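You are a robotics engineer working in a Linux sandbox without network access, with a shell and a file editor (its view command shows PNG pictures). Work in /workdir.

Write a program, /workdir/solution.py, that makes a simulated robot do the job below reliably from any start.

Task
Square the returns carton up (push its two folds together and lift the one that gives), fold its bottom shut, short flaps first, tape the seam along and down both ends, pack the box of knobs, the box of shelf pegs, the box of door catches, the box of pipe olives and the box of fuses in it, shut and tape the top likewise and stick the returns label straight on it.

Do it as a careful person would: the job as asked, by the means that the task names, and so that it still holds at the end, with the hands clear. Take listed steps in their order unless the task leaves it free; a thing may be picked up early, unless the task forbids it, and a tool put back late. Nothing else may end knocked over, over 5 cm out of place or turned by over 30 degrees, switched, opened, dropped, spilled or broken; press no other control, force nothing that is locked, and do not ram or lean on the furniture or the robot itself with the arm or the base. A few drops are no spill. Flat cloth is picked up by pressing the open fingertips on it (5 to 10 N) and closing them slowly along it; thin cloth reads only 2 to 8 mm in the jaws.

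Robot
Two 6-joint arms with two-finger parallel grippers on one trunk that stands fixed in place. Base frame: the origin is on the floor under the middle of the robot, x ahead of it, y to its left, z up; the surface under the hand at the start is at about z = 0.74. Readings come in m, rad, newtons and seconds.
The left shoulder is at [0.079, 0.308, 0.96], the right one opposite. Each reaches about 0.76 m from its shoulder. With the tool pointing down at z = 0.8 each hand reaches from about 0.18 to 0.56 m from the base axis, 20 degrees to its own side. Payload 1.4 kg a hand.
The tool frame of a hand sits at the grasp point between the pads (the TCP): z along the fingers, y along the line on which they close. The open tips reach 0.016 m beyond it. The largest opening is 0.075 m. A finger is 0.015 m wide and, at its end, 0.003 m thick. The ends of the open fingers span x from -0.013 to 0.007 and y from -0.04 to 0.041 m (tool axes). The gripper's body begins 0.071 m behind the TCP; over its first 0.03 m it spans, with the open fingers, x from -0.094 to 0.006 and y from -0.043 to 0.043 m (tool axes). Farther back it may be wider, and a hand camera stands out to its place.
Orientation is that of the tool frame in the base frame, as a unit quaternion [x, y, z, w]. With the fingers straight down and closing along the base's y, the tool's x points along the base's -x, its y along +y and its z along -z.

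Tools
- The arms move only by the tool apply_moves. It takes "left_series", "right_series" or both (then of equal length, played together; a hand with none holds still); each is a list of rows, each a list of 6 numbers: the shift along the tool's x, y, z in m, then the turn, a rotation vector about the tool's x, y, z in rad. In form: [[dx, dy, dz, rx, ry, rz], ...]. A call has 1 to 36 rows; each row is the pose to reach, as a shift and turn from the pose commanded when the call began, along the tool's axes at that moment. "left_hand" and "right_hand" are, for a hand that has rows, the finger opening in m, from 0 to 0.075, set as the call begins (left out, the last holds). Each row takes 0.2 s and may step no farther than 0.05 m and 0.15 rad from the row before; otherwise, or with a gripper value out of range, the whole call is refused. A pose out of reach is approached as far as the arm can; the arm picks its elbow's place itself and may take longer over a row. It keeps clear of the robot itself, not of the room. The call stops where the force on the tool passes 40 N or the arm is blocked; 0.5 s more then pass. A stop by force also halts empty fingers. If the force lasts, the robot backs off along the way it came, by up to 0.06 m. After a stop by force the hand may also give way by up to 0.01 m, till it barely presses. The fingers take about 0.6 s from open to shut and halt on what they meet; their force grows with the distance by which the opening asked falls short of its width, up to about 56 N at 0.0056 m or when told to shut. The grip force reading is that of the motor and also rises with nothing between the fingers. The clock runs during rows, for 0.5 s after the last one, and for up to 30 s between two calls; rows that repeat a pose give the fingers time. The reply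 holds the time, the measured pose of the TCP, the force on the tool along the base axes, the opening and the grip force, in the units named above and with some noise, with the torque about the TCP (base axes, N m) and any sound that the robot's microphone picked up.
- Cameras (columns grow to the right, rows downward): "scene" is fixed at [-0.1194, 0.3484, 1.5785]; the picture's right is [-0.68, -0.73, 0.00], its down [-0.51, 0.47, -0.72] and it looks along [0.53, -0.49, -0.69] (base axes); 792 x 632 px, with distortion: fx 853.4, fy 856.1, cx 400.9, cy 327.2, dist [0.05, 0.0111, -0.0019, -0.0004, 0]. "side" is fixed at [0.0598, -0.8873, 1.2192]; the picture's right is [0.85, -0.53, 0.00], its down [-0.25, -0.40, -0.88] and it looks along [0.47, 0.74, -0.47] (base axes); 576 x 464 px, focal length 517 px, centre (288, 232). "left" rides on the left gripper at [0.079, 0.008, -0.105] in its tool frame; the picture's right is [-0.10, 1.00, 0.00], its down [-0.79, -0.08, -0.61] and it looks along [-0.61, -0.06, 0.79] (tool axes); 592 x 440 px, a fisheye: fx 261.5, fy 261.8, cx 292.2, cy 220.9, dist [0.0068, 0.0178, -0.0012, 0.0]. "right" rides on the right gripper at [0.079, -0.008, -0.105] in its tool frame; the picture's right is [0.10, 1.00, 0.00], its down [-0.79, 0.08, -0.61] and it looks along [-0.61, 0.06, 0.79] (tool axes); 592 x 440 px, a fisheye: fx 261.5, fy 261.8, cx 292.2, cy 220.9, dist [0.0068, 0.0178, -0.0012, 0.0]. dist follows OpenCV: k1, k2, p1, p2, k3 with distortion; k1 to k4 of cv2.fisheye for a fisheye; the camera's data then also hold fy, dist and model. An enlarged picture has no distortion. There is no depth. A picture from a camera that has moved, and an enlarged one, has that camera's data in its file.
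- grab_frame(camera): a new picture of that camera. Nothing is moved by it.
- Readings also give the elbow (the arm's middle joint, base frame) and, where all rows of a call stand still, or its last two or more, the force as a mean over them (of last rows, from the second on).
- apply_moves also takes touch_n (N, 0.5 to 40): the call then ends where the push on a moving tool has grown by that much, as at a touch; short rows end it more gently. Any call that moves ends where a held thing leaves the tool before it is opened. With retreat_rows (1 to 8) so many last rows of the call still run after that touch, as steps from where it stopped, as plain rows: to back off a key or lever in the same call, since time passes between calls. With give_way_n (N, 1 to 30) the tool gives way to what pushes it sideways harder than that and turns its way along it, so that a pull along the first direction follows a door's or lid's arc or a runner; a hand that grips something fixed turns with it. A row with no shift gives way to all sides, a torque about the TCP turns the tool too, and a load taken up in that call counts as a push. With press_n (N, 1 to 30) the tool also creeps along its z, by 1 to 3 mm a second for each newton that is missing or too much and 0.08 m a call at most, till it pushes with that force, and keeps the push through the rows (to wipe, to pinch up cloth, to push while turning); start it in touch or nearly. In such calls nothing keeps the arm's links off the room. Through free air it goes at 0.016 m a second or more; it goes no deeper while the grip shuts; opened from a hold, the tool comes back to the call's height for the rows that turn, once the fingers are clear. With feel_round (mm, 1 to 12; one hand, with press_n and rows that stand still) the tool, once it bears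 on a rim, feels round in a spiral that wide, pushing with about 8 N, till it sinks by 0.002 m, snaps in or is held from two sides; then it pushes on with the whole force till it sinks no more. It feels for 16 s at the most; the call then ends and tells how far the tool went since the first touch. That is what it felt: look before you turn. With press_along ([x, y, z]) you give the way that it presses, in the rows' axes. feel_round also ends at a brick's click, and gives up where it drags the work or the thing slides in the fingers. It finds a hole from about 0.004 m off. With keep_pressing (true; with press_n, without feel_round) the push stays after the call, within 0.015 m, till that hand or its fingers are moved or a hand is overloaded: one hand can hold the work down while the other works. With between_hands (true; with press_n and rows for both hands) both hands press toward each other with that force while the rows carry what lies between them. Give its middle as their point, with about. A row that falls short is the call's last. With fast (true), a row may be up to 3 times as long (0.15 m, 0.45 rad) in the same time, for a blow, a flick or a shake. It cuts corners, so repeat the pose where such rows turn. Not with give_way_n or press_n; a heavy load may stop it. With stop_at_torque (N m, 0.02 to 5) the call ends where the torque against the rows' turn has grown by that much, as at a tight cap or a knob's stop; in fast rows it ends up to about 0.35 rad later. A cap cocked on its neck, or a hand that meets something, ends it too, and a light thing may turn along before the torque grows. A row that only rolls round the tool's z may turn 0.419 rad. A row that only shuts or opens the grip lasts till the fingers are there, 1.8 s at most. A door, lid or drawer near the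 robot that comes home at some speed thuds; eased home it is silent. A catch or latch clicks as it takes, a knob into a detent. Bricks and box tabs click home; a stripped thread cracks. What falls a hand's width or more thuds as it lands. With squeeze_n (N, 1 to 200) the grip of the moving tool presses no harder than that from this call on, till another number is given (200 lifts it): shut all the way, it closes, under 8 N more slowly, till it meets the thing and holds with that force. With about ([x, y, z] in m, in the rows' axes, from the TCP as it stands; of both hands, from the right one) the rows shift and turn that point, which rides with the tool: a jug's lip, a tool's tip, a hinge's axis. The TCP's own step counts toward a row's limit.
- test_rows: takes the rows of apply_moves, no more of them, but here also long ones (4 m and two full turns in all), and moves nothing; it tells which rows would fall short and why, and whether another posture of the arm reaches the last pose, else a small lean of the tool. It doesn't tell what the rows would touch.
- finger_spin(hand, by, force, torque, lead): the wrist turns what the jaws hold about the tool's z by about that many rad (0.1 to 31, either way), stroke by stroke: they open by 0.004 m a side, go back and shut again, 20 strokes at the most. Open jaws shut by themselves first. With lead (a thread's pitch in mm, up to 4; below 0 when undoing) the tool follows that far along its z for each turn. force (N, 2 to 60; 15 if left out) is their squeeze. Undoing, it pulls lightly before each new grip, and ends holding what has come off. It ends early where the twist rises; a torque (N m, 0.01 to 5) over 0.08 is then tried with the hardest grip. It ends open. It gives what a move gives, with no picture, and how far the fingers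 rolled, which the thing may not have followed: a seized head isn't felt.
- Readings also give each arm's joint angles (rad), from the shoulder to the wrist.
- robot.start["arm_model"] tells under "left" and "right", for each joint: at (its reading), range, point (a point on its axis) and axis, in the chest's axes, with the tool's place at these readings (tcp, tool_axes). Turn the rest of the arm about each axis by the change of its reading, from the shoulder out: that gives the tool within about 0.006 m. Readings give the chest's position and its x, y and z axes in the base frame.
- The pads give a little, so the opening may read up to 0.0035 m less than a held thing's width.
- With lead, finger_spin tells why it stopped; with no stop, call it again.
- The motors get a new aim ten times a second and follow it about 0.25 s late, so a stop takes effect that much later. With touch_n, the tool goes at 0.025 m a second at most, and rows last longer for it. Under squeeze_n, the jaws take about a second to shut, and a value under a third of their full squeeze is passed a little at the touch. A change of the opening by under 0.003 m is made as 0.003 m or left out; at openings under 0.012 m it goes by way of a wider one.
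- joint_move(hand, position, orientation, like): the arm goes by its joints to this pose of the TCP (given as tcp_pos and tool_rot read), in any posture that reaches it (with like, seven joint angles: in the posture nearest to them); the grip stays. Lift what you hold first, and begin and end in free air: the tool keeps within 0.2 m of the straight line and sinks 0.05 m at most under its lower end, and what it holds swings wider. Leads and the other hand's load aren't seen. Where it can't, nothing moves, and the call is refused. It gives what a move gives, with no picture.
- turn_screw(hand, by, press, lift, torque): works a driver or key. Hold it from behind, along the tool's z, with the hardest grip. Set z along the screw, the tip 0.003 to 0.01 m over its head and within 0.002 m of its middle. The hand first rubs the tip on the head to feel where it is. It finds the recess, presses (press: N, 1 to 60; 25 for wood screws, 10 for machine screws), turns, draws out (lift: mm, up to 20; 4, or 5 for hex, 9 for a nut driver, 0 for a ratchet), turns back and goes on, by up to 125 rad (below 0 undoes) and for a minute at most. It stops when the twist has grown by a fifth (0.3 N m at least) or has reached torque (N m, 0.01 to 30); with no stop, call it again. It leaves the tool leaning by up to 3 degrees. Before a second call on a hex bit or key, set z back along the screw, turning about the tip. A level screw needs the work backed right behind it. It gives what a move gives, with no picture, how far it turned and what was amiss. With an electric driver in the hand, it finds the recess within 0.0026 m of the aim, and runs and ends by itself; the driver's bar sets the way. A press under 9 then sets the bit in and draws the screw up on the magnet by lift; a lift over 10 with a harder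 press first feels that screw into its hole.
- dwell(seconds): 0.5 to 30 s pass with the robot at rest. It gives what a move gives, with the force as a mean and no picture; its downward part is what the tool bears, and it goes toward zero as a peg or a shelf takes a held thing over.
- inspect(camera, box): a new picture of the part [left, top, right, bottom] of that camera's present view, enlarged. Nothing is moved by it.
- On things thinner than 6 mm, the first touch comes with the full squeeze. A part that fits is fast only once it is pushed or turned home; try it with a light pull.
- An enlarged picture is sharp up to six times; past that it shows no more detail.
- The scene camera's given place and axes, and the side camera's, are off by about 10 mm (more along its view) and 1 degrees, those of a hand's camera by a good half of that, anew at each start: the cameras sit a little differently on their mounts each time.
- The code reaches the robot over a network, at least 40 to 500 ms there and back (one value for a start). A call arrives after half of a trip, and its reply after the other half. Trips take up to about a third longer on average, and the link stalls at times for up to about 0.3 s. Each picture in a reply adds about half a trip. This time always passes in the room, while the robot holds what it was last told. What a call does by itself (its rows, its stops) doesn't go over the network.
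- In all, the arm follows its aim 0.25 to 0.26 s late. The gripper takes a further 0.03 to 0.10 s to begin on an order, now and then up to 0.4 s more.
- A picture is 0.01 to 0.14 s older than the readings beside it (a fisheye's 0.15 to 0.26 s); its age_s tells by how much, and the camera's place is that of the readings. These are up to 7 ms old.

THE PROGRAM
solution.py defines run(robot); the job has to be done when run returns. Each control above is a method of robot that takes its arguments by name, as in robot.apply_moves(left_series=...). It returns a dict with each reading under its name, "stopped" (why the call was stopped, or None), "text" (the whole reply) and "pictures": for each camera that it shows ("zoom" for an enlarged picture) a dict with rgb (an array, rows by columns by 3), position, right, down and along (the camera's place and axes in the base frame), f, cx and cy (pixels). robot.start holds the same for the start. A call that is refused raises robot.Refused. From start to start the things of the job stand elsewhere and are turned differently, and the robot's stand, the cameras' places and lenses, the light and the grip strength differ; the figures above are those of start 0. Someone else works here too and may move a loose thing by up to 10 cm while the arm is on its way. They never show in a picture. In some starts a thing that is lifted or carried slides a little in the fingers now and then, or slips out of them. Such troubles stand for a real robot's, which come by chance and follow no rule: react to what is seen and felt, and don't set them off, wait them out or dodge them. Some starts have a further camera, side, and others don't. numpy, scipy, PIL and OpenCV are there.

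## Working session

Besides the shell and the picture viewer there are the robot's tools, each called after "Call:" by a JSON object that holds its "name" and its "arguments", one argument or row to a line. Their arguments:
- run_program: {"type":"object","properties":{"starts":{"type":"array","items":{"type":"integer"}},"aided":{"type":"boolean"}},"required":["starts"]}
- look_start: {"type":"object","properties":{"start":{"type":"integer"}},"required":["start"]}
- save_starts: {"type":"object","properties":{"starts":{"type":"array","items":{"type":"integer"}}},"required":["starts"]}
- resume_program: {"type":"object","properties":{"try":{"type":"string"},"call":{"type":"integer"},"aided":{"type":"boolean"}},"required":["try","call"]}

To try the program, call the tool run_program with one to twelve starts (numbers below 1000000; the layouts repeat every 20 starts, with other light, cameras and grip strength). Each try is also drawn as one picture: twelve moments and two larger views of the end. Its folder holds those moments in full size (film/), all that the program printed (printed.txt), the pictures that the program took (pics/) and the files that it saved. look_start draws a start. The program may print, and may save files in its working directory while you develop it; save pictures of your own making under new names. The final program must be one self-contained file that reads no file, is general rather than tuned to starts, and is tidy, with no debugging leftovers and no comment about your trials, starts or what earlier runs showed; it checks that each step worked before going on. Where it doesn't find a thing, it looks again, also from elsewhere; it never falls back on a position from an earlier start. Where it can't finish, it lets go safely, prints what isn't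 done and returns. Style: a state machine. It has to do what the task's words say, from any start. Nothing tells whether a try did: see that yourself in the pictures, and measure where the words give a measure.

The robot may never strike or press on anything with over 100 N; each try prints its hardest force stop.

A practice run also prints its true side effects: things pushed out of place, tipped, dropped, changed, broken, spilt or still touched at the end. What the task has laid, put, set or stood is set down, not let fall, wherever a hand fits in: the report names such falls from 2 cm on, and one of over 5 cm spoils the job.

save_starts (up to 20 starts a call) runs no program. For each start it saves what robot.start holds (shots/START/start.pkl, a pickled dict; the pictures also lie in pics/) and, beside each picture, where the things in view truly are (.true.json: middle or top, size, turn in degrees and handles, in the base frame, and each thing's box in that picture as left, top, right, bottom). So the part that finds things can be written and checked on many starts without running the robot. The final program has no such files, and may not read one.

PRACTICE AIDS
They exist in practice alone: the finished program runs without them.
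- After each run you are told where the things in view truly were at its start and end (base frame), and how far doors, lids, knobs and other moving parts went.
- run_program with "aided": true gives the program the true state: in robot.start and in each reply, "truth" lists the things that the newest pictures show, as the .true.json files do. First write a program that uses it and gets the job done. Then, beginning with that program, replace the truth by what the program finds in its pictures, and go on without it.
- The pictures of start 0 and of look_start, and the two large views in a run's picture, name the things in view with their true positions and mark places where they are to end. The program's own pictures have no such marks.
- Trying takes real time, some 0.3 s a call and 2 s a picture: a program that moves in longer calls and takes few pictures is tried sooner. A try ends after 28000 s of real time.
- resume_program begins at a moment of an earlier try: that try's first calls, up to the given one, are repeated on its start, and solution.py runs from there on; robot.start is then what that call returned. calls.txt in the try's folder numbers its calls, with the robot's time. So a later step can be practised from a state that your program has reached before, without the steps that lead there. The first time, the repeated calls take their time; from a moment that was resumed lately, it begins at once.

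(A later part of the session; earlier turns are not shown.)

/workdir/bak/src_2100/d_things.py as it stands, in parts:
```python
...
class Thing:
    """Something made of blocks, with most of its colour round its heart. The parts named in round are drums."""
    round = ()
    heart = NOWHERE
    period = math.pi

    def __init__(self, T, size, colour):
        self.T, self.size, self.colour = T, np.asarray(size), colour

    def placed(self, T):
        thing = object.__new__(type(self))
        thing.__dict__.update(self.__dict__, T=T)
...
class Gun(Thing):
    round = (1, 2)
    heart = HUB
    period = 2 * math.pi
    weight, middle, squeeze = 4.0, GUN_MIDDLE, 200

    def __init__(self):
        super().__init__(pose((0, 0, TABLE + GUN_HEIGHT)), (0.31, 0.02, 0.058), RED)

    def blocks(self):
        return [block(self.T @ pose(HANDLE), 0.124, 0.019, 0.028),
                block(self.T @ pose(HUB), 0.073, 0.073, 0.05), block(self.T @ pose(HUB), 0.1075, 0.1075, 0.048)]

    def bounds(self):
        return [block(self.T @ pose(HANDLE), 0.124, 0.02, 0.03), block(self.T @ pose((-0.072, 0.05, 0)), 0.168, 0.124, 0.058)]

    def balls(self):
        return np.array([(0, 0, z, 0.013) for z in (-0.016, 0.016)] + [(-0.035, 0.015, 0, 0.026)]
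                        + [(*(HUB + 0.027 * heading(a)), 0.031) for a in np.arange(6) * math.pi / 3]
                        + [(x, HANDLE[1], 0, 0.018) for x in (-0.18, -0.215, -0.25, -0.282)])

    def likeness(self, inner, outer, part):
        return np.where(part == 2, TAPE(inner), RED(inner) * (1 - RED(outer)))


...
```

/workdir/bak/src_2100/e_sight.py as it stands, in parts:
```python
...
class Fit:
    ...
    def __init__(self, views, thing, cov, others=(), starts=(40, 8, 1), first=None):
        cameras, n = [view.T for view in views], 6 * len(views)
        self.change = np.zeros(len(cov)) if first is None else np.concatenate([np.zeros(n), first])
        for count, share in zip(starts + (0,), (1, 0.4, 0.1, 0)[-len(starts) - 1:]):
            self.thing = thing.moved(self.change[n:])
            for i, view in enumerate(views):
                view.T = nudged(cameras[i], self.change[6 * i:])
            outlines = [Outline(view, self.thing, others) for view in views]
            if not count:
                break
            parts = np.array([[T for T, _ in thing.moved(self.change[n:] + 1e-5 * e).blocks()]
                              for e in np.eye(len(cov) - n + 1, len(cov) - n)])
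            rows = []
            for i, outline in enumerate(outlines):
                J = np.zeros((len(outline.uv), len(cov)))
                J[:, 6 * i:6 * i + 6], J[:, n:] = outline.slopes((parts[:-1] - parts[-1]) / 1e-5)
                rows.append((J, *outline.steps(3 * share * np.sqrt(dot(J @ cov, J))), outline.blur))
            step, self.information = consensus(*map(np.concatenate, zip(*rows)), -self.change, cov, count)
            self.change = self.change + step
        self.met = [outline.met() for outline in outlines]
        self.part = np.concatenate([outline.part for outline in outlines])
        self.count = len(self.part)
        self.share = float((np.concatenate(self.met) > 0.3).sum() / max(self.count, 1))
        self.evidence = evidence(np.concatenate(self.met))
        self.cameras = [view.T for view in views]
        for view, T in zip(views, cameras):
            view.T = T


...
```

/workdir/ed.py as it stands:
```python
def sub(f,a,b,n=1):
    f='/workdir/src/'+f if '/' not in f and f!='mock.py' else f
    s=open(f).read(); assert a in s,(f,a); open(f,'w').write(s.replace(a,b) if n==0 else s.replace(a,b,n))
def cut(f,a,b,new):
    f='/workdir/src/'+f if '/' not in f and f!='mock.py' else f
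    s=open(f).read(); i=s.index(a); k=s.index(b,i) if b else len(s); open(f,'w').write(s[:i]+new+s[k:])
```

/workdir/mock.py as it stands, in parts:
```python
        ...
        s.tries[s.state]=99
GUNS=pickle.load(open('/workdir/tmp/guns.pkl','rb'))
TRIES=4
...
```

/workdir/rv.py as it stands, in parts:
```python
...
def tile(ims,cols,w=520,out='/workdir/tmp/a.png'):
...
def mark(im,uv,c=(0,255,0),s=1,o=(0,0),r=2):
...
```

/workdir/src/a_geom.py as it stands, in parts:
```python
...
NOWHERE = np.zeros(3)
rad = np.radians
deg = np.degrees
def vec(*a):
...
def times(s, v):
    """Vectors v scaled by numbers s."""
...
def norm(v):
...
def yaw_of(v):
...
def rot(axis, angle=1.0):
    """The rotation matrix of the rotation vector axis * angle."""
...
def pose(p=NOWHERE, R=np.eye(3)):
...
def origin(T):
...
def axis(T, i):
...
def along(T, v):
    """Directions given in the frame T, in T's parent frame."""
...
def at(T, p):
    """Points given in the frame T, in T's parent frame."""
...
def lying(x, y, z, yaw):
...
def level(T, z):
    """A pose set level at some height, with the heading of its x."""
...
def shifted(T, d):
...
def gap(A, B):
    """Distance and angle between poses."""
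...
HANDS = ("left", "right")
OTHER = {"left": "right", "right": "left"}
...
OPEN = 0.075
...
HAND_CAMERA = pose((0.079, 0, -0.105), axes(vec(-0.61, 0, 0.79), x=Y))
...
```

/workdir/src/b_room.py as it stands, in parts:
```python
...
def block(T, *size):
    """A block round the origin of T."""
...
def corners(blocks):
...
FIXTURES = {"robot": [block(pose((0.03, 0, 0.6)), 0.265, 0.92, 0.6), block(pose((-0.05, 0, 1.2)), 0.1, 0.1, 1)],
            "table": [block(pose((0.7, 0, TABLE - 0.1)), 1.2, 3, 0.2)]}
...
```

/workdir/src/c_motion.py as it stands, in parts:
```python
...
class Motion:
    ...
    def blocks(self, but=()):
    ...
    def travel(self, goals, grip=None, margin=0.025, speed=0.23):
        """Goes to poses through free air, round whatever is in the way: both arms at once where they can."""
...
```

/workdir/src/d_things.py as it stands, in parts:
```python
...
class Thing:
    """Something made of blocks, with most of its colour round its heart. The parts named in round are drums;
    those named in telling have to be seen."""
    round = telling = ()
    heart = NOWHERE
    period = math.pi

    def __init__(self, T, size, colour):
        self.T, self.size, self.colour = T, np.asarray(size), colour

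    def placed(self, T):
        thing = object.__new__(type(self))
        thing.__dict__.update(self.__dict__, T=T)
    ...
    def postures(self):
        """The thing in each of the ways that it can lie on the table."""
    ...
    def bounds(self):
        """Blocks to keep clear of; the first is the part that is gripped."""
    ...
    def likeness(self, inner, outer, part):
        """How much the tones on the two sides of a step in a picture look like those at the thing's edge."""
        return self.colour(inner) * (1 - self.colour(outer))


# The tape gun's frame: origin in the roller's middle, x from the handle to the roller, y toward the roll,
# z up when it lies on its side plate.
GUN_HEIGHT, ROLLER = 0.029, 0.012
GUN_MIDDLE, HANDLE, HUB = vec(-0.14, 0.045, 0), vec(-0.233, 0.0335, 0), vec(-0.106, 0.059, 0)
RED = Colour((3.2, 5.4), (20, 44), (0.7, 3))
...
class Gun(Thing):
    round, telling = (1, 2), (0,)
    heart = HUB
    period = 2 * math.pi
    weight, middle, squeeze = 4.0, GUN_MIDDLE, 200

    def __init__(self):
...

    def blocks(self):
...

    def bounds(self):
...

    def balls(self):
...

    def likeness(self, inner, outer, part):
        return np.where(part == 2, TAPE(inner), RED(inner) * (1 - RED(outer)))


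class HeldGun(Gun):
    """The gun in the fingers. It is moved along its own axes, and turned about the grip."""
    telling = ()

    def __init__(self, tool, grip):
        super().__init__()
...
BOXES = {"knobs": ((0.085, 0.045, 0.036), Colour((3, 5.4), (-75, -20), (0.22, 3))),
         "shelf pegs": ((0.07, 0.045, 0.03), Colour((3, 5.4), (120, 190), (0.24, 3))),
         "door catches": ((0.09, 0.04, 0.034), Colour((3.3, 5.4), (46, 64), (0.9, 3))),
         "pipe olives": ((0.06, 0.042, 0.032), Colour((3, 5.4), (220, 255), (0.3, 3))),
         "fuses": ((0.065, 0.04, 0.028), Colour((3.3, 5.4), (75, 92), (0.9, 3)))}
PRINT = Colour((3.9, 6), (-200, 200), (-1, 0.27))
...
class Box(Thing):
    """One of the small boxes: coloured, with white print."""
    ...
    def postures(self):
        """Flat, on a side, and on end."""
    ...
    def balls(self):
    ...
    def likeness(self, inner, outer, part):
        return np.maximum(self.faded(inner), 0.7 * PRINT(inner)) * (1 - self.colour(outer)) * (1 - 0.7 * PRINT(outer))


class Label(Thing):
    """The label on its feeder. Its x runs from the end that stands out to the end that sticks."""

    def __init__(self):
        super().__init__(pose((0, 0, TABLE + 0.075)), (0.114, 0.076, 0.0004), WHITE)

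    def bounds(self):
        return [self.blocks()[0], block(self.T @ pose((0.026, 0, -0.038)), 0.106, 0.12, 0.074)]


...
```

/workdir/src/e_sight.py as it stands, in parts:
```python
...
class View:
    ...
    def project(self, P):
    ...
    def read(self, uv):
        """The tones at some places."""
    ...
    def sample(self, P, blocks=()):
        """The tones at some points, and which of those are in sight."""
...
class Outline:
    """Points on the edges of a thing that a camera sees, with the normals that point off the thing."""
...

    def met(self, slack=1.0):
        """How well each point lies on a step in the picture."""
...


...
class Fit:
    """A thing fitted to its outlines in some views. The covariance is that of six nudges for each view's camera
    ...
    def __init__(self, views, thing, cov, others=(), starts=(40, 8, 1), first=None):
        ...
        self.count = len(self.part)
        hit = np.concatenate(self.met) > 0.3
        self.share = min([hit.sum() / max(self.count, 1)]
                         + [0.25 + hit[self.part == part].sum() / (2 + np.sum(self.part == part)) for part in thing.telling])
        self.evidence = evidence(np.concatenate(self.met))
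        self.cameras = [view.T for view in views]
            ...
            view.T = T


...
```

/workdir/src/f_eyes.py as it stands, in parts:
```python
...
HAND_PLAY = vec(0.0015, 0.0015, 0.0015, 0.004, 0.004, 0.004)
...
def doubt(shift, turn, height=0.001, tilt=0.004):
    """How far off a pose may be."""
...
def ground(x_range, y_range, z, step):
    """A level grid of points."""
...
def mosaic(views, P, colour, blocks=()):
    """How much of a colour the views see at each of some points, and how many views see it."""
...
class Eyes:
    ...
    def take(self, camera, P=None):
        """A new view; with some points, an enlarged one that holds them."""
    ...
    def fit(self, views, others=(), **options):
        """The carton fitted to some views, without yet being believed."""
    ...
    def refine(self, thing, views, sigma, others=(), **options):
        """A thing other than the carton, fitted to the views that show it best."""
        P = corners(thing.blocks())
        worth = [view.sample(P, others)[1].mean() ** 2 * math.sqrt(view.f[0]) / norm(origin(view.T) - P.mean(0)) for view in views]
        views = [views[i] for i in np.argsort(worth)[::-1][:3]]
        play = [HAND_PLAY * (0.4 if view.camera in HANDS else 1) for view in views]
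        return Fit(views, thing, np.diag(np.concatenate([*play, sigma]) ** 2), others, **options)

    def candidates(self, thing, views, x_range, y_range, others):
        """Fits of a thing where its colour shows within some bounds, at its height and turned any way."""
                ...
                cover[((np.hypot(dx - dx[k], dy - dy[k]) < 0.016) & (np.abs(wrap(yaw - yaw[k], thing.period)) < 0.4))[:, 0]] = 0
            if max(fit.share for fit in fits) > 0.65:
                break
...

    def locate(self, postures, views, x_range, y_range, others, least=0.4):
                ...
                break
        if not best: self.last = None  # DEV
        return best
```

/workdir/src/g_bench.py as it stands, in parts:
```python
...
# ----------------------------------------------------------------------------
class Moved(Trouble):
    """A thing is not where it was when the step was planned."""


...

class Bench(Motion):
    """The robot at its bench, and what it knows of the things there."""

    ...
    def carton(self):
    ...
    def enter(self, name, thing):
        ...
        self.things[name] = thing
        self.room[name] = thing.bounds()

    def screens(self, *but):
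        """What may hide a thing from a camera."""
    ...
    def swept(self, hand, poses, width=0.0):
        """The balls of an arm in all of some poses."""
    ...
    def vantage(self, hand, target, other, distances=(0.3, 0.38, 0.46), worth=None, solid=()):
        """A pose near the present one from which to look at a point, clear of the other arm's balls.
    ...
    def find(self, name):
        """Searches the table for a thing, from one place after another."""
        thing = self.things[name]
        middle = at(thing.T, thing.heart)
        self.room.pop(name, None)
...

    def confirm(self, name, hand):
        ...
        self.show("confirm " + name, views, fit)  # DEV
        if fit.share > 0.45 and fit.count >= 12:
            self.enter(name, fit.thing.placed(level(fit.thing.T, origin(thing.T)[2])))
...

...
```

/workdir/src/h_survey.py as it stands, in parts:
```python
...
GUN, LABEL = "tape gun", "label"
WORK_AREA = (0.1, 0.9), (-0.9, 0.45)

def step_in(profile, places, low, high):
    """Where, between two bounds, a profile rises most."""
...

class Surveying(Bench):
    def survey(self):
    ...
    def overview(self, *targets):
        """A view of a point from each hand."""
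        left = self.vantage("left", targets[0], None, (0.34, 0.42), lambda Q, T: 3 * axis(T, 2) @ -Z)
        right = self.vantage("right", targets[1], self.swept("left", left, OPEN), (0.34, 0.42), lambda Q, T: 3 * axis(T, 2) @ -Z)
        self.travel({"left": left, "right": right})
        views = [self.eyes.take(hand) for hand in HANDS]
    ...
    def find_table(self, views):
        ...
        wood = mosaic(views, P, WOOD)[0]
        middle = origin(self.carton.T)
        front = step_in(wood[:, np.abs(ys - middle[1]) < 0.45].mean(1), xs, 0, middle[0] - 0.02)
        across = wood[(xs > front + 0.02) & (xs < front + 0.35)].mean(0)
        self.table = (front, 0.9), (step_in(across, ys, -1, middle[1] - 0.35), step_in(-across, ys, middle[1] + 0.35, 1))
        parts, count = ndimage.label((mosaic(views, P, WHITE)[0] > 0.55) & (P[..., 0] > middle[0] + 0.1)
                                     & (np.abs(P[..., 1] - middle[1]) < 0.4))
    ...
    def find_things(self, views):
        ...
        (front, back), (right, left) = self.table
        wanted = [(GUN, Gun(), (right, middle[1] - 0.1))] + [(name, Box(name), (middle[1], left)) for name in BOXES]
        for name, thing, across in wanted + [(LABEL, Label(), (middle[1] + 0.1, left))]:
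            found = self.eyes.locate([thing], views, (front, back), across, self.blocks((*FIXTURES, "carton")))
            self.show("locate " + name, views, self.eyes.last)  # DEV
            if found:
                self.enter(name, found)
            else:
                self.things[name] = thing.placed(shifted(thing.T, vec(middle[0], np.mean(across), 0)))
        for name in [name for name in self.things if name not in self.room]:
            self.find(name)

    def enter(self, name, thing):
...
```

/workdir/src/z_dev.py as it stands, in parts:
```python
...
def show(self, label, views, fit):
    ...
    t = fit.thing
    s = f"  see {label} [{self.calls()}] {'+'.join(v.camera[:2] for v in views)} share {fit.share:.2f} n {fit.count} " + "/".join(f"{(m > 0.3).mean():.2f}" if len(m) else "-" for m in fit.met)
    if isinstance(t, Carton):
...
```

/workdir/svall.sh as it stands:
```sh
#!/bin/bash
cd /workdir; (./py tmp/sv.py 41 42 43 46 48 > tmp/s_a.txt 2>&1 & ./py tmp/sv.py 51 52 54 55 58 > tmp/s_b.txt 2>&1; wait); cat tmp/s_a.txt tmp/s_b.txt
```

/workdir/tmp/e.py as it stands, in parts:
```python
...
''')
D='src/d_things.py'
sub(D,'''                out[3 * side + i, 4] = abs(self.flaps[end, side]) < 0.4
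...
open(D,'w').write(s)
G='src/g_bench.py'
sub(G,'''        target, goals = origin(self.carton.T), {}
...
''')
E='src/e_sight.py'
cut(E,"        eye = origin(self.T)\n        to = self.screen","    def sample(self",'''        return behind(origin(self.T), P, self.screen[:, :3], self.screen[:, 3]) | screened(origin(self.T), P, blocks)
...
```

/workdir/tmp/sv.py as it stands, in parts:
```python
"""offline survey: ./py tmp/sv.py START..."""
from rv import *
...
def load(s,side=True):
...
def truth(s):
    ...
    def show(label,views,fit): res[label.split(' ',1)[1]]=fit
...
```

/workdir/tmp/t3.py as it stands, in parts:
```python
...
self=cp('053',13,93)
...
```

```bash
cd /workdir && cat > tmp/v.py <<'E'
sys_path=__import__('sys').path.insert(0,'/workdir/tmp')
from sv import *
ims=[]
for s,n in [(41,'fuses'),(52,'fuses'),(54,'fuses'),(52,'door catches'),(55,'door catches'),(48,'door catches')]:
    job,views=load(s);T=truth(s)[n];b=Box(n);b=b.placed(lying(T[0]-0.002,T[1]+0.002,origin(b.T)[2],rad(T[2])))
    P=corners(b.blocks())
    worth=[v.sample(P)[1].mean()**2*math.sqrt(v.f[0])/norm(origin(v.T)-P.mean(0)) for v in views]
    for i in np.argsort(worth)[::-1][:3]:
        v=views[i];f=Fit([v],b,np.diag(np.concatenate([HAND_PLAY*0.4,doubt(0.003,0.03)])**2),starts=(8,1));T0=v.T;v.T=f.cameras[0]
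        O=Outline(v,f.thing,spacing=4);c=v.project(origin(b.T)).astype(int);r=int(np.abs(v.project(P)-c).max()*1.35)
        im=cv2.getRectSubPix(v.rgb,(2*r+1,2*r+1),(float(c[0]),float(c[1])));k=260/(2*r+1);im=cv2.resize(im,(260,260),interpolation=cv2.INTER_CUBIC)
        for p,m in zip(O.uv,O.met()): mark(im,p,(0,255,0) if m>0.3 else (255,0,255),k,c-r,1.5)
        cv2.putText(im,f"{s} {v.camera} {f.share:.2f}",(3,14),0,0.5,(255,255,255),1);ims.append(im);v.T=T0
tile(ims,6,260)
E
./py tmp/v.py
```

```text
(no output)
```

View /workdir/tmp/a.png

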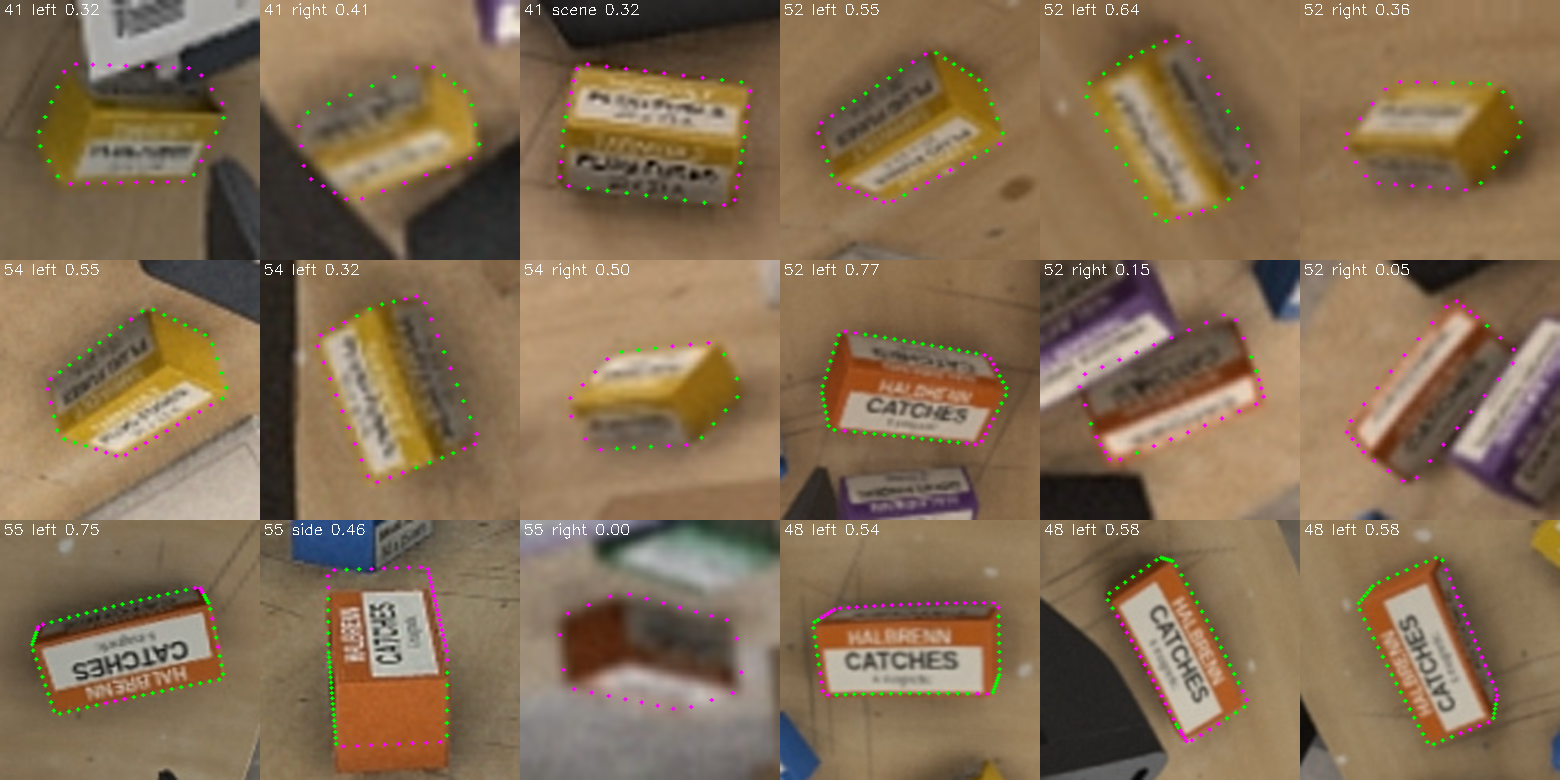

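```bash
cd /workdir && cat > tmp/e1.py <<'E'
from ed import *
sub('src/d_things.py','''    """Something made of blocks, with most of its colour round its heart. The parts named in round are drums;
    those named in telling have to be seen."""
    round = telling = ()
''','''    """Something made of blocks, with most of its colour round its heart. The parts named in round are drums."""
    round = ()
''')
sub('src/d_things.py','''        return self.colour(inner) * (1 - self.colour(outer))

''','''        return self.colour(inner) * (1 - self.colour(outer))

    def merit(self, fit):
        """How surely a fit shows the thing, from 0 to 1."""
        return fit.share

''')
sub('src/d_things.py','''    round, telling = (1, 2), (0,)
''','''    round = (1, 2)
''')
sub('src/d_things.py','''    telling = ()
''','')
sub('src/d_things.py','''RED(inner) * (1 - RED(outer)))

''','''RED(inner) * (1 - RED(outer)))

    def merit(self, fit):
        """The roll looks alike from all sides, so the handle has to be seen."""
        handle = np.concatenate(fit.met)[fit.part == 0] > 0.3
        return min(fit.share, 0.2 + handle.sum() / (len(handle) + 2))

''')
sub('src/d_things.py','''* (1 - 0.7 * PRINT(outer))

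''','''* (1 - 0.7 * PRINT(outer))

    def merit(self, fit):
        """From afar its thin coloured border hardly shows, so the colours in and round its outline count too."""
        inner, outer = (np.concatenate(tones) for tones in zip(*(outline.tones() for outline in fit.outlines)))
        coloured, white = self.faded(inner), PRINT(inner)
        filled = np.maximum(coloured, white).mean() * (1 - self.colour(outer).mean()) * min(1, coloured.mean() / 0.2)
        return (0.45 * fit.share + 0.65 * filled) * min(1, 0.6 + white.mean() / 0.25)

''')
sub('src/e_sight.py','''        hit = np.concatenate(self.met) > 0.3
        self.share = min([hit.sum() / max(self.count, 1)]
                         + [0.25 + hit[self.part == part].sum() / (2 + np.sum(self.part == part)) for part in thing.telling])
''','''        self.share = float((np.concatenate(self.met) > 0.3).sum() / max(self.count, 1))
        self.outlines = outlines
        self.merit = thing.merit(self) if self.count >= 12 else 0.0
''')
sub('src/e_sight.py','''    def met(self, slack=1.0):''','''    def tones(self):
        """For each point, the tones on the way from it to the thing's middle, and the one just outside it."""
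        inward = self.view.project(origin(self.thing.T)) - self.uv
        inner = self.view.read(self.uv[:, None] + inward[:, None] * vec(0.12, 0.25, 0.45, 0.7)[:, None])
        return inner, self.view.read(self.uv + times(2 + 0.003 * self.scale, self.normal))

    def met(self, slack=1.0):''')
sub('src/f_eyes.py','''        worth = [view.sample(P, others)[1].mean() ** 2 * math.sqrt(view.f[0]) / norm(origin(view.T) - P.mean(0)) for view in views]
        views = [views[i] for i in np.argsort(worth)[::-1][:3]]
''','''        worth = np.array([view.sample(P, others)[1].mean() ** 3 * math.sqrt(view.f[0]) / norm(origin(view.T) - P.mean(0))
                          for view in views])
        views = [views[i] for i in np.argsort(-worth)[:3] if worth[i] >= 0.4 * worth.max()]
''')
E
./py tmp/e1.py && cat > tmp/v.py <<'E'
sys_path=__import__('sys').path.insert(0,'/workdir/tmp')
from sv import *
for s in map(int,sys.argv[1:]):
    job,views=load(s,s%2==0);TT=truth(s);o=f"{s}"
    for n in BOXES:
        T=TT[n];b=Box(n);tb=b.placed(lying(*T[:2],origin(b.T)[2],rad(T[2])))
        f=job.eyes.refine(tb,views,doubt(0.003,0.05),starts=(8,1))
        fs=[]
        for p in b.postures()[:2]: fs+=job.eyes.candidates(p,views,(0.15,0.9),(-0.9,0.45),[block(tb.T,0.13,0.1,0.08)])
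        fs=[g for g in fs if gap(g.thing.T,tb.T)[0]>0.03];g=max(fs,key=lambda g:g.merit,default=None)
        o+=f" | {n[:4]} {f.share:.2f}>{f.merit:.2f} vs "+(f"{g.share:.2f}>{g.merit:.2f}" if g else "-")
    print(o,flush=True)
E
(./py tmp/v.py 41 42 43 46 48 > tmp/s_a.txt 2>&1 & ./py tmp/v.py 51 52 54 55 58 > tmp/s_b.txt 2>&1; wait); cat tmp/s_a.txt tmp/s_b.txt
```

```text
41 | knob 0.97>1.08 vs 0.11>0.20 | shel 0.85>1.02 vs 0.10>0.04 | door 0.66>0.79 vs 0.41>0.39 | pipe 0.83>1.02 vs 0.00>0.43 | fuse 0.38>0.46 vs 0.00>0.00
42 | knob 1.00>1.10 vs - | shel 0.82>1.01 vs - | door 0.60>0.76 vs 0.55>0.38 | pipe 0.82>1.00 vs 0.09>0.41 | fuse 0.52>0.69 vs 0.00>0.00
43 | knob 0.87>1.02 vs 0.05>0.15 | shel 0.75>0.96 vs 0.27>0.36 | door 0.84>0.84 vs 0.46>0.68 | pipe 0.95>1.07 vs 0.05>0.10 | fuse 0.55>0.63 vs 0.23>0.10
46 | knob 0.91>1.05 vs 0.04>0.04 | shel 0.65>0.88 vs - | door 0.76>0.83 vs 0.28>0.41 | pipe 0.77>0.97 vs 0.00>0.24 | fuse 0.79>0.81 vs 0.23>0.16
48 | knob 0.98>1.09 vs 0.36>0.46 | shel 0.93>1.06 vs 0.08>0.03 | door 0.54>0.73 vs 0.39>0.31 | pipe 0.91>1.05 vs 0.12>0.47 | fuse 0.68>0.77 vs 0.04>0.03
51 | knob 0.86>1.04 vs - | shel 0.90>1.04 vs - | door 0.63>0.62 vs 0.27>0.37 | pipe 0.88>1.03 vs 0.02>0.00 | fuse 0.76>0.83 vs 0.00>0.01
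52 | knob 0.68>0.83 vs 0.03>0.01 | shel 0.74>0.93 vs 0.32>0.18 | door 0.35>0.44 vs 0.22>0.53 | pipe 0.82>0.96 vs - | fuse 0.48>0.54 vs 0.06>0.02
54 | knob 0.96>1.08 vs 0.00>0.06 | shel 0.88>1.04 vs 0.07>0.13 | door 0.70>0.79 vs 0.30>0.51 | pipe 0.88>1.03 vs 0.20>0.70 | fuse 0.44>0.58 vs -
55 | knob 0.99>1.09 vs - | shel 1.00>1.10 vs - | door 0.79>0.83 vs 0.26>0.41 | pipe 0.91>1.05 vs 0.06>0.51 | fuse 0.64>0.78 vs 0.15>0.07
58 | knob 0.77>0.96 vs 0.14>0.15 | shel 0.93>1.06 vs 0.08>0.15 | door 0.64>0.77 vs 0.42>0.37 | pipe 0.94>1.07 vs 0.09>0.56 | fuse 0.62>0.73 vs -
```

```bash
cd /workdir && cat > tmp/v.py <<'E'
sys_path=__import__('sys').path.insert(0,'/workdir/tmp')
from sv import *
ims=[]
for n in ('door catches','fuses'):
  for s in (41,52,54,48,43):
    job,views=load(s);T=truth(s)[n];b=Box(n);tb=b.placed(lying(*T[:2],origin(b.T)[2],rad(T[2])))
    f=job.eyes.refine(tb,views,doubt(0.003,0.05),starts=(8,1))
    im=np.full((310,310,3),255,np.uint8)
    def px(t): return np.stack([(t[...,1]+0.15)*230,310-(t[...,2]+0.1)*150],-1).reshape(-1,2)
    for r in (0.27,0.72,0.9): 
        mark(im,px(np.stack([0*np.arange(90),r*np.cos(rad(np.arange(90)*1.5)),r*np.sin(rad(np.arange(90)*1.5))],-1)),(180,180,180),r=0.6)
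    for h in b.colour.hue: mark(im,px(np.stack([0*np.arange(90),np.arange(90)/45*np.cos(rad(h)),np.arange(90)/45*np.sin(rad(h))],-1)),(180,180,180),r=0.6)
    for o,c in zip(f.outlines,[(255,0,0),(0,160,0),(0,0,255)]):
        i,u=o.tones();mark(im,px(i),c,r=1.3);mark(im,px(u),(0,0,0),r=1)
    cv2.putText(im,f"{s} {n} {f.merit:.2f}",(100,14),0,0.5,(0,0,0),1);ims.append(im)
tile(ims,5,310)
E
./py tmp/v.py
```

```text
(no output)
```

View /workdir/tmp/a.png

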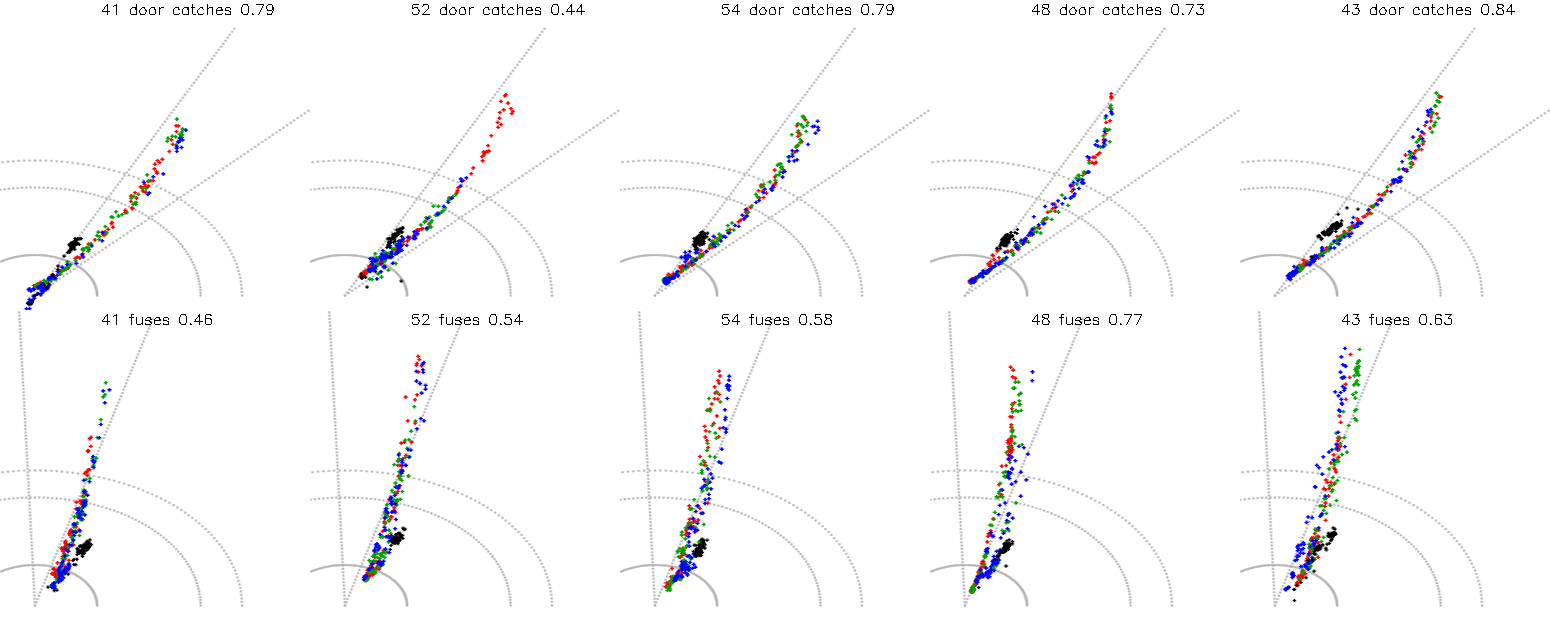

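```bash
cd /workdir && cat > tmp/e1.py <<'E'
from ed import *
cut('src/d_things.py','''        coloured, white = self.faded(inner), PRINT(inner)''','''

class Label(''','''        both = min(1, self.faded(inner).mean() / 0.1) * min(1, PRINT(inner).mean() / 0.1)
        return 0.7 * fit.share + 0.35 * both * (1 - 2 * self.colour(outer).mean())
''')
cut('src/f_eyes.py','''            if max(fit.share for fit in fits) > 0.65:''','''        if not best: self.last = None  # DEV''','''            if max(fit.merit for fit in fits) > 0.7:
                break
        return fits

    def locate(self, postures, views, x_range, y_range, others):
        """A thing found in one of its postures, or None, and how sure that is."""
        best, merit = None, 0.46
        for thing in postures:
            fits = self.candidates(thing, views, x_range, y_range, others)
            if fits:
                fit = max(fits, key=lambda fit: (fit.merit - 0.3) * math.sqrt(fit.count))
                fit = self.refine(fit.thing, views, doubt(0.003, 0.06), others, starts=(16, 1))
                if fit.merit > merit + 0.04:
                    best, merit = thing.placed(level(fit.thing.T, origin(thing.T)[2])), fit.merit
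                    self.last = fit  # DEV
            if merit > 0.88:
                break
''')
sub('src/f_eyes.py','''  # DEV
        return best''','''  # DEV
        return best, merit''')
cut('src/g_bench.py','''        thing = self.things[name]
        middle = at(thing.T, thing.heart)''','''        self.room[name] = thing.bounds()
        raise''','''        thing, hunch = self.things[name], None
        middle = at(thing.T, thing.heart)
        self.room.pop(name, None)
        for reach, offset in ((0.15, None), (0.2, NOWHERE), (0.7, 0.15 * Y), (0.7, -0.15 * Y), (0.7, 0.1 * X)):
            if offset is not None:
                target = at(hunch.T, hunch.heart) if hunch else middle + offset
                hand = "left" if target[1] > -0.1 else "right"
                self.travel({hand: self.vantage(hand, target, self.arms[OTHER[hand]].balls(), (0.24, 0.3, 0.38), downward)})
            views = [self.eyes.take(camera) for camera in (*self.eyes.fixed, *HANDS)]
            spans = [np.clip(middle[i] + vec(-reach, reach), *limits) for i, limits in enumerate(self.table)]
            found, merit = self.eyes.locate(thing.postures(), views, *spans, self.screens())
            self.show("find " + name, views, self.eyes.last)  # DEV
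            if merit > SURE or found and hunch and gap(found.T, hunch.T)[0] < 0.02:
                return self.enter(name, found)
            hunch = found
''')
sub('src/g_bench.py','''class Bench(Motion):''','''def downward(Q, poses):
    """The worth of looking from above."""
    return 3 * along(poses @ HAND_CAMERA, rot(X, rad(22))[:, 2]) @ -Z


class Bench(Motion):''')
sub('src/g_bench.py','''class Moved(Trouble):''','''SURE = 0.66


class Moved(Trouble):''')
sub('src/g_bench.py','if fit.share > 0.45 and fit.count >= 12:','if fit.merit > 0.58:')
sub('src/h_survey.py','''        left = self.vantage("left", targets[0], None, (0.34, 0.42), lambda Q, T: 3 * axis(T, 2) @ -Z)
        right = self.vantage("right", targets[1], self.swept("left", left, OPEN), (0.34, 0.42), lambda Q, T: 3 * axis(T, 2) @ -Z)
''','''        left = self.vantage("left", targets[0], None, (0.34, 0.42), downward)
        right = self.vantage("right", targets[1], self.swept("left", left, OPEN), (0.34, 0.42), downward)
''')
cut('src/h_survey.py','WORK_AREA =','class Surveying','''WORK_AREA, TABLE_WIDTH = ((0.1, 0.9), (-1.1, 0.6)), 1.18


def rise(profile):
    return np.correlate(np.pad(profile, 8, "edge"), np.sign(np.arange(-8, 9)), "valid")


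''')
cut('src/h_survey.py','        front = step_in(','        parts, count =','''        front = xs[np.argmax(rise(wood[:, np.abs(ys - middle[1]) < 0.45].mean(1)) * (xs < middle[0] - 0.02))]
        rises = rise(np.percentile(wood[(xs > front + 0.02) & (xs < front + 0.35)], 75, axis=0))
        left = ys[np.argmax((np.interp(ys - TABLE_WIDTH, ys, rises) - rises) * (ys > middle[1] + 0.35))]
        self.table = (front, 0.9), (left - TABLE_WIDTH, left)
''')
sub('src/h_survey.py','''            found = self.eyes.locate([thing], views, (front, back), across, self.blocks((*FIXTURES, "carton")))
            self.show("locate " + name, views, self.eyes.last)  # DEV
            if found:
                self.enter(name, found)
            else:
                self.things[name] = thing.placed(shifted(thing.T, vec(middle[0], np.mean(across), 0)))
        for name in [name for name in self.things if name not in self.room]:
            self.find(name)
''','''            found, merit = self.eyes.locate([thing], views, (front, back), across, self.blocks((*FIXTURES, "carton")))
            self.show("locate " + name, views, self.eyes.last)  # DEV
            self.enter(name, found or thing.placed(shifted(thing.T, vec(middle[0], np.mean(across), 0))))
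            doubtful += [name] * (merit < SURE)
        for name in doubtful:
            self.find(name)
''')
sub('src/h_survey.py','''        middle = origin(self.carton.T)
        (front, back)''','''        middle, doubtful = origin(self.carton.T), []
        (front, back)''')
sub('src/z_dev.py','share {fit.share:.2f} n','share {fit.share:.2f} m {fit.merit:.2f} n')
sub('tmp/sv.py','{f.share:.2f}','{f.merit:.2f}')
E
./py tmp/e1.py && ./svall.sh
```

```text
Traceback (most recent call last):
  File "/workdir/tmp/sv.py", line 23, in <module>
    job.find_table(views);job.find_things(views)
                          ~~~~~~~~~~~~~~~^^^^^^^
  File "<string>", line 1854, in find_things
TypeError: can't multiply sequence by non-int of type 'numpy.bool'
Traceback (most recent call last):
  File "/workdir/tmp/sv.py", line 23, in <module>
    job.find_table(views);job.find_things(views)
                          ~~~~~~~~~~~~~~~^^^^^^^
  File "<string>", line 1854, in find_things
TypeError: can't multiply sequence by non-int of type 'numpy.bool'
```

```bash
cd /workdir && cat > tmp/e1.py <<'E'
from ed import *
sub('src/h_survey.py','''            self.enter(name, found or thing.placed(shifted(thing.T, vec(middle[0], np.mean(across), 0))))
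            doubtful += [name] * (merit < SURE)
''','''            self.things[name] = thing.placed(shifted(thing.T, vec(middle[0], np.mean(across), 0)))
            if found:
                self.enter(name, found)
            if merit < SURE:
                doubtful.append(name)
''')
E
./py tmp/e1.py && ./svall.sh
```

```text
41 t8 front 0.36 L-0.02 W1.18 card 1 | tape 0.89 2,-5,-0 | knob 1.03 -1,1,-0 | shel 0.94 -2,3,-1 | door 0.79 -1,3,-0 | pipe 0.99 -2,4,1 | fuse 0.63 -1,-1,-2 | labe 0.86 -1,3,-0
42 t10 front 0.29 L-0.00 W1.18 card 1 | tape 0.87 10,-1,1 | knob 1.05 0,2,0 | shel 0.94 1,2,0 | door 0.79 1,0,-1 | pipe 1.02 -0,2,1 | fuse 0.73 1,5,-1 | labe 0.81 1,3,-0
43 t11 front 0.28 L-0.03 W1.18 card 1 | tape 0.90 1,-3,1 | knob 0.95 -5,0,-0 | shel 0.88 -4,1,1 | door 0.93 -3,0,1 | pipe 1.01 -3,1,-0 | fuse 0.72 -2,2,-2 | labe 0.98 -4,3,-0
46 t12 front 0.33 L-0.01 W1.18 card 1 | tape 0.93 6,-1,0 | knob 1.00 1,4,0 | shel 0.83 1,3,-0 | door 0.88 -0,3,0 | pipe 0.87 1,3,2 | fuse 0.89 -1,5,-1 | labe 0.87 1,4,0
48 t10 front 0.28 L+0.02 W1.18 card 1 | tape 0.89 -1,-7,1 | knob 1.04 -3,-0,1 | shel 0.98 -3,0,-0 | door 0.74 -4,1,3 | pipe 0.96 -1,0,0 | fuse 0.80 -2,1,-0 | labe 0.85 -1,2,0
51 t9 front 0.18 L-0.01 W1.18 card 1 | tape 0.94 2,-4,0 | knob 0.95 -2,-0,-0 | shel 0.99 -3,-1,0 | door 0.79 -2,-1,0 | pipe 0.99 -3,-1,-1 | fuse 0.88 -2,-1,-0 | labe 0.89 -4,-1,-0
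52 t10 front 0.33 L-0.01 W1.18 card 1 | tape 0.92 3,-6,1 | knob 0.82 -2,1,-1 | shel 0.88 -1,2,1 | door 0.86 -1,2,1 | pipe 0.88 -2,3,1 | fuse NONE | labe 0.97 -2,3,-0
54 t11 front 0.33 L-0.02 W1.18 card 1 | tape 0.94 1,-3,0 | knob 1.02 -2,2,-0 | shel 0.97 -1,5,-0 | door 0.84 -0,2,1 | pipe 0.98 -1,4,-0 | fuse 0.66 -3,3,5 | labe 1.00 -1,5,-0
55 t11 front 0.23 L-0.00 W1.18 card 1 | tape 0.84 -3,-5,-1 | knob 1.05 -4,2,-0 | shel 1.04 -4,3,0 | door 0.92 -3,0,-1 | pipe 0.96 -3,1,-1 | fuse 0.82 -3,0,-0 | labe 1.00 -2,1,0
58 t12 front 0.33 L-0.03 W1.18 card 1 | tape 0.88 -2,-8,0 | knob 0.89 -1,-2,-0 | shel 1.00 -2,-1,-1 | door 0.84 -2,-1,1 | pipe 1.01 -3,-2,0 | fuse 0.80 -3,-2,-1 | labe 0.94 -3,-0,-0
```

```bash
cd /workdir && cat > tmp/v.py <<'E'
sys_path=__import__('sys').path.insert(0,'/workdir/tmp')
from sv import *
for s in (52,41):
  job,views=load(s);b=Box('fuses');print(truth(s)['fuses'])
  P=ground((0.33,0.9),(-0.37,0.22),0.754,0.005);sh=mosaic(views,P,b.colour)[0];print(sh.max(),(ndimage.gaussian_filter(sh,3.6)-ndimage.gaussian_filter(sh,12)).max())
  for f in job.eyes.candidates(b,views,(0.33,0.9),(-0.37,0.22),[]): print(origin(f.thing.T).round(3),deg(yaw_of(axis(f.thing.T,0))).round(),round(f.share,2),round(f.merit,2),f.count,[o.view.camera for o in f.outlines])
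E
./py tmp/v.py
```

```text
(0.711, -0.164, -100.0)
0.9836065573770493 0.3470034892708676
[ 0.707 -0.18   0.754] 45.0 0.15 0.43 66 ['left', 'left', 'right']
[ 0.706 -0.178  0.754] 23.0 0.14 0.41 66 ['left', 'left', 'right']
[ 0.718 -0.164  0.754] 55.0 0.39 0.62 62 ['left', 'left', 'right']
[ 0.705 -0.182  0.754] 76.0 0.15 0.43 66 ['left', 'left', 'right']
(0.682, -0.095, -15.0)
0.9800098623548236 0.2511348181967266
[ 0.68  -0.095  0.754] 162.0 0.42 0.64 65 ['right', 'right', 'scene']
[ 0.681 -0.092  0.754] 5.0 0.28 0.54 65 ['left', 'right', 'right']
[ 0.675 -0.097  0.754] 136.0 0.24 0.51 66 ['left', 'right', 'right']
[ 0.668 -0.08   0.754] 88.0 0.21 0.49 66 ['left', 'right', 'right']
```

```bash
cd /workdir && cat > tmp/e1.py <<'E'
from ed import *
sub('src/f_eyes.py','''                fit = max(fits, key=lambda fit: (fit.merit - 0.3) * math.sqrt(fit.count))
                fit = self.refine(fit.thing, views, doubt(0.003, 0.06), others, starts=(16, 1))
''','''                guess = max(fits, key=lambda fit: (fit.merit - 0.3) * math.sqrt(fit.count)).thing
                fit = max((self.refine(guess.placed(guess.T @ pose(guess.heart, rot(Z, turn)) @ pose(-guess.heart)), views,
                                       doubt(0.004, 0.1), others, starts=(16, 1)) for turn in (0, -0.35, 0.35)),
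                          key=lambda fit: fit.merit)
''')
sub('src/h_survey.py','''        wanted = [(GUN, Gun(), (right, middle[1] - 0.1))] + [(name, Box(name), (middle[1], left)) for name in BOXES]
        for name, thing, across in wanted + [(LABEL, Label(), (middle[1] + 0.1, left))]:
''','''        wanted = [(GUN, Gun(), (right, middle[1] - 0.1)), (LABEL, Label(), (middle[1] + 0.2, left))]
        for name, thing, across in wanted + [(name, Box(name), (middle[1], left)) for name in BOXES]:
''')
E
./py tmp/e1.py && ./svall.sh
```

```text
41 t9 front 0.36 L-0.02 W1.18 card 1 | tape 0.89 2,-5,-0 | labe 0.86 -1,3,-0 | knob 1.03 -2,3,1 | shel 0.96 -2,3,-3 | door 0.79 -1,3,-0 | pipe 1.00 -2,4,5 | fuse 0.63 -1,-1,-2
42 t9 front 0.29 L-0.00 W1.18 card 1 | tape 0.87 9,-1,1 | labe 0.81 1,3,-0 | knob 1.05 0,2,0 | shel 0.95 1,2,-3 | door 0.78 1,-0,-1 | pipe 1.02 -0,2,1 | fuse 0.69 1,4,-3
43 t11 front 0.28 L-0.03 W1.18 card 1 | tape 0.90 1,-3,1 | labe 0.98 -4,3,-0 | knob 0.95 -5,0,-0 | shel 0.88 -4,1,-1 | door 0.92 -3,0,1 | pipe 1.01 -3,1,2 | fuse 0.79 -2,2,-4
46 t11 front 0.33 L-0.01 W1.18 card 1 | tape 0.93 6,-1,0 | labe 0.87 1,4,0 | knob 1.00 1,4,0 | shel 0.84 1,3,-0 | door 0.88 -0,3,0 | pipe 0.87 1,3,2 | fuse 0.89 -1,5,-1
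48 t10 front 0.28 L+0.02 W1.18 card 1 | tape 0.89 -1,-7,1 | labe 0.95 -2,2,-1 | knob 1.04 -3,-0,1 | shel 0.98 -3,0,-0 | door 0.74 -4,1,3 | pipe 0.96 -1,0,0 | fuse 0.81 -2,1,-0
51 t9 front 0.18 L-0.01 W1.18 card 1 | tape 0.94 2,-4,0 | labe 0.96 -4,-1,2 | knob 0.95 -2,-0,-0 | shel 0.99 -3,-1,1 | door 0.78 -2,-1,0 | pipe 0.98 -3,-1,-1 | fuse 0.88 -2,-1,-0
52 t10 front 0.33 L-0.01 W1.18 card 1 | tape 0.92 3,-6,1 | labe 0.97 -2,3,-0 | knob 0.82 -2,1,-1 | shel 0.88 -1,2,1 | door 0.89 -1,2,0 | pipe 0.88 -2,3,2 | fuse 0.51 6,-4,-32
54 t10 front 0.33 L-0.02 W1.18 card 1 | tape 0.94 1,-3,0 | labe 1.00 -1,5,-0 | knob 1.02 -2,2,-0 | shel 0.97 -1,5,-0 | door 0.84 -0,2,1 | pipe 0.98 -1,4,-0 | fuse 0.67 -3,3,3
55 t9 front 0.23 L-0.00 W1.18 card 1 | tape 0.84 -3,-5,-1 | labe 1.00 -2,1,0 | knob 1.05 -4,2,-0 | shel 1.04 -4,3,0 | door 0.90 -3,0,-0 | pipe 0.96 -3,1,-1 | fuse 0.82 -3,0,-0
58 t9 front 0.33 L-0.03 W1.18 card 1 | tape 0.88 -2,-8,0 | labe 0.94 -3,-0,-0 | knob 0.89 -1,-2,-0 | shel 1.00 -2,-1,-1 | door 0.83 -2,-1,1 | pipe 1.01 -3,-2,0 | fuse 0.80 -3,-1,-1
```

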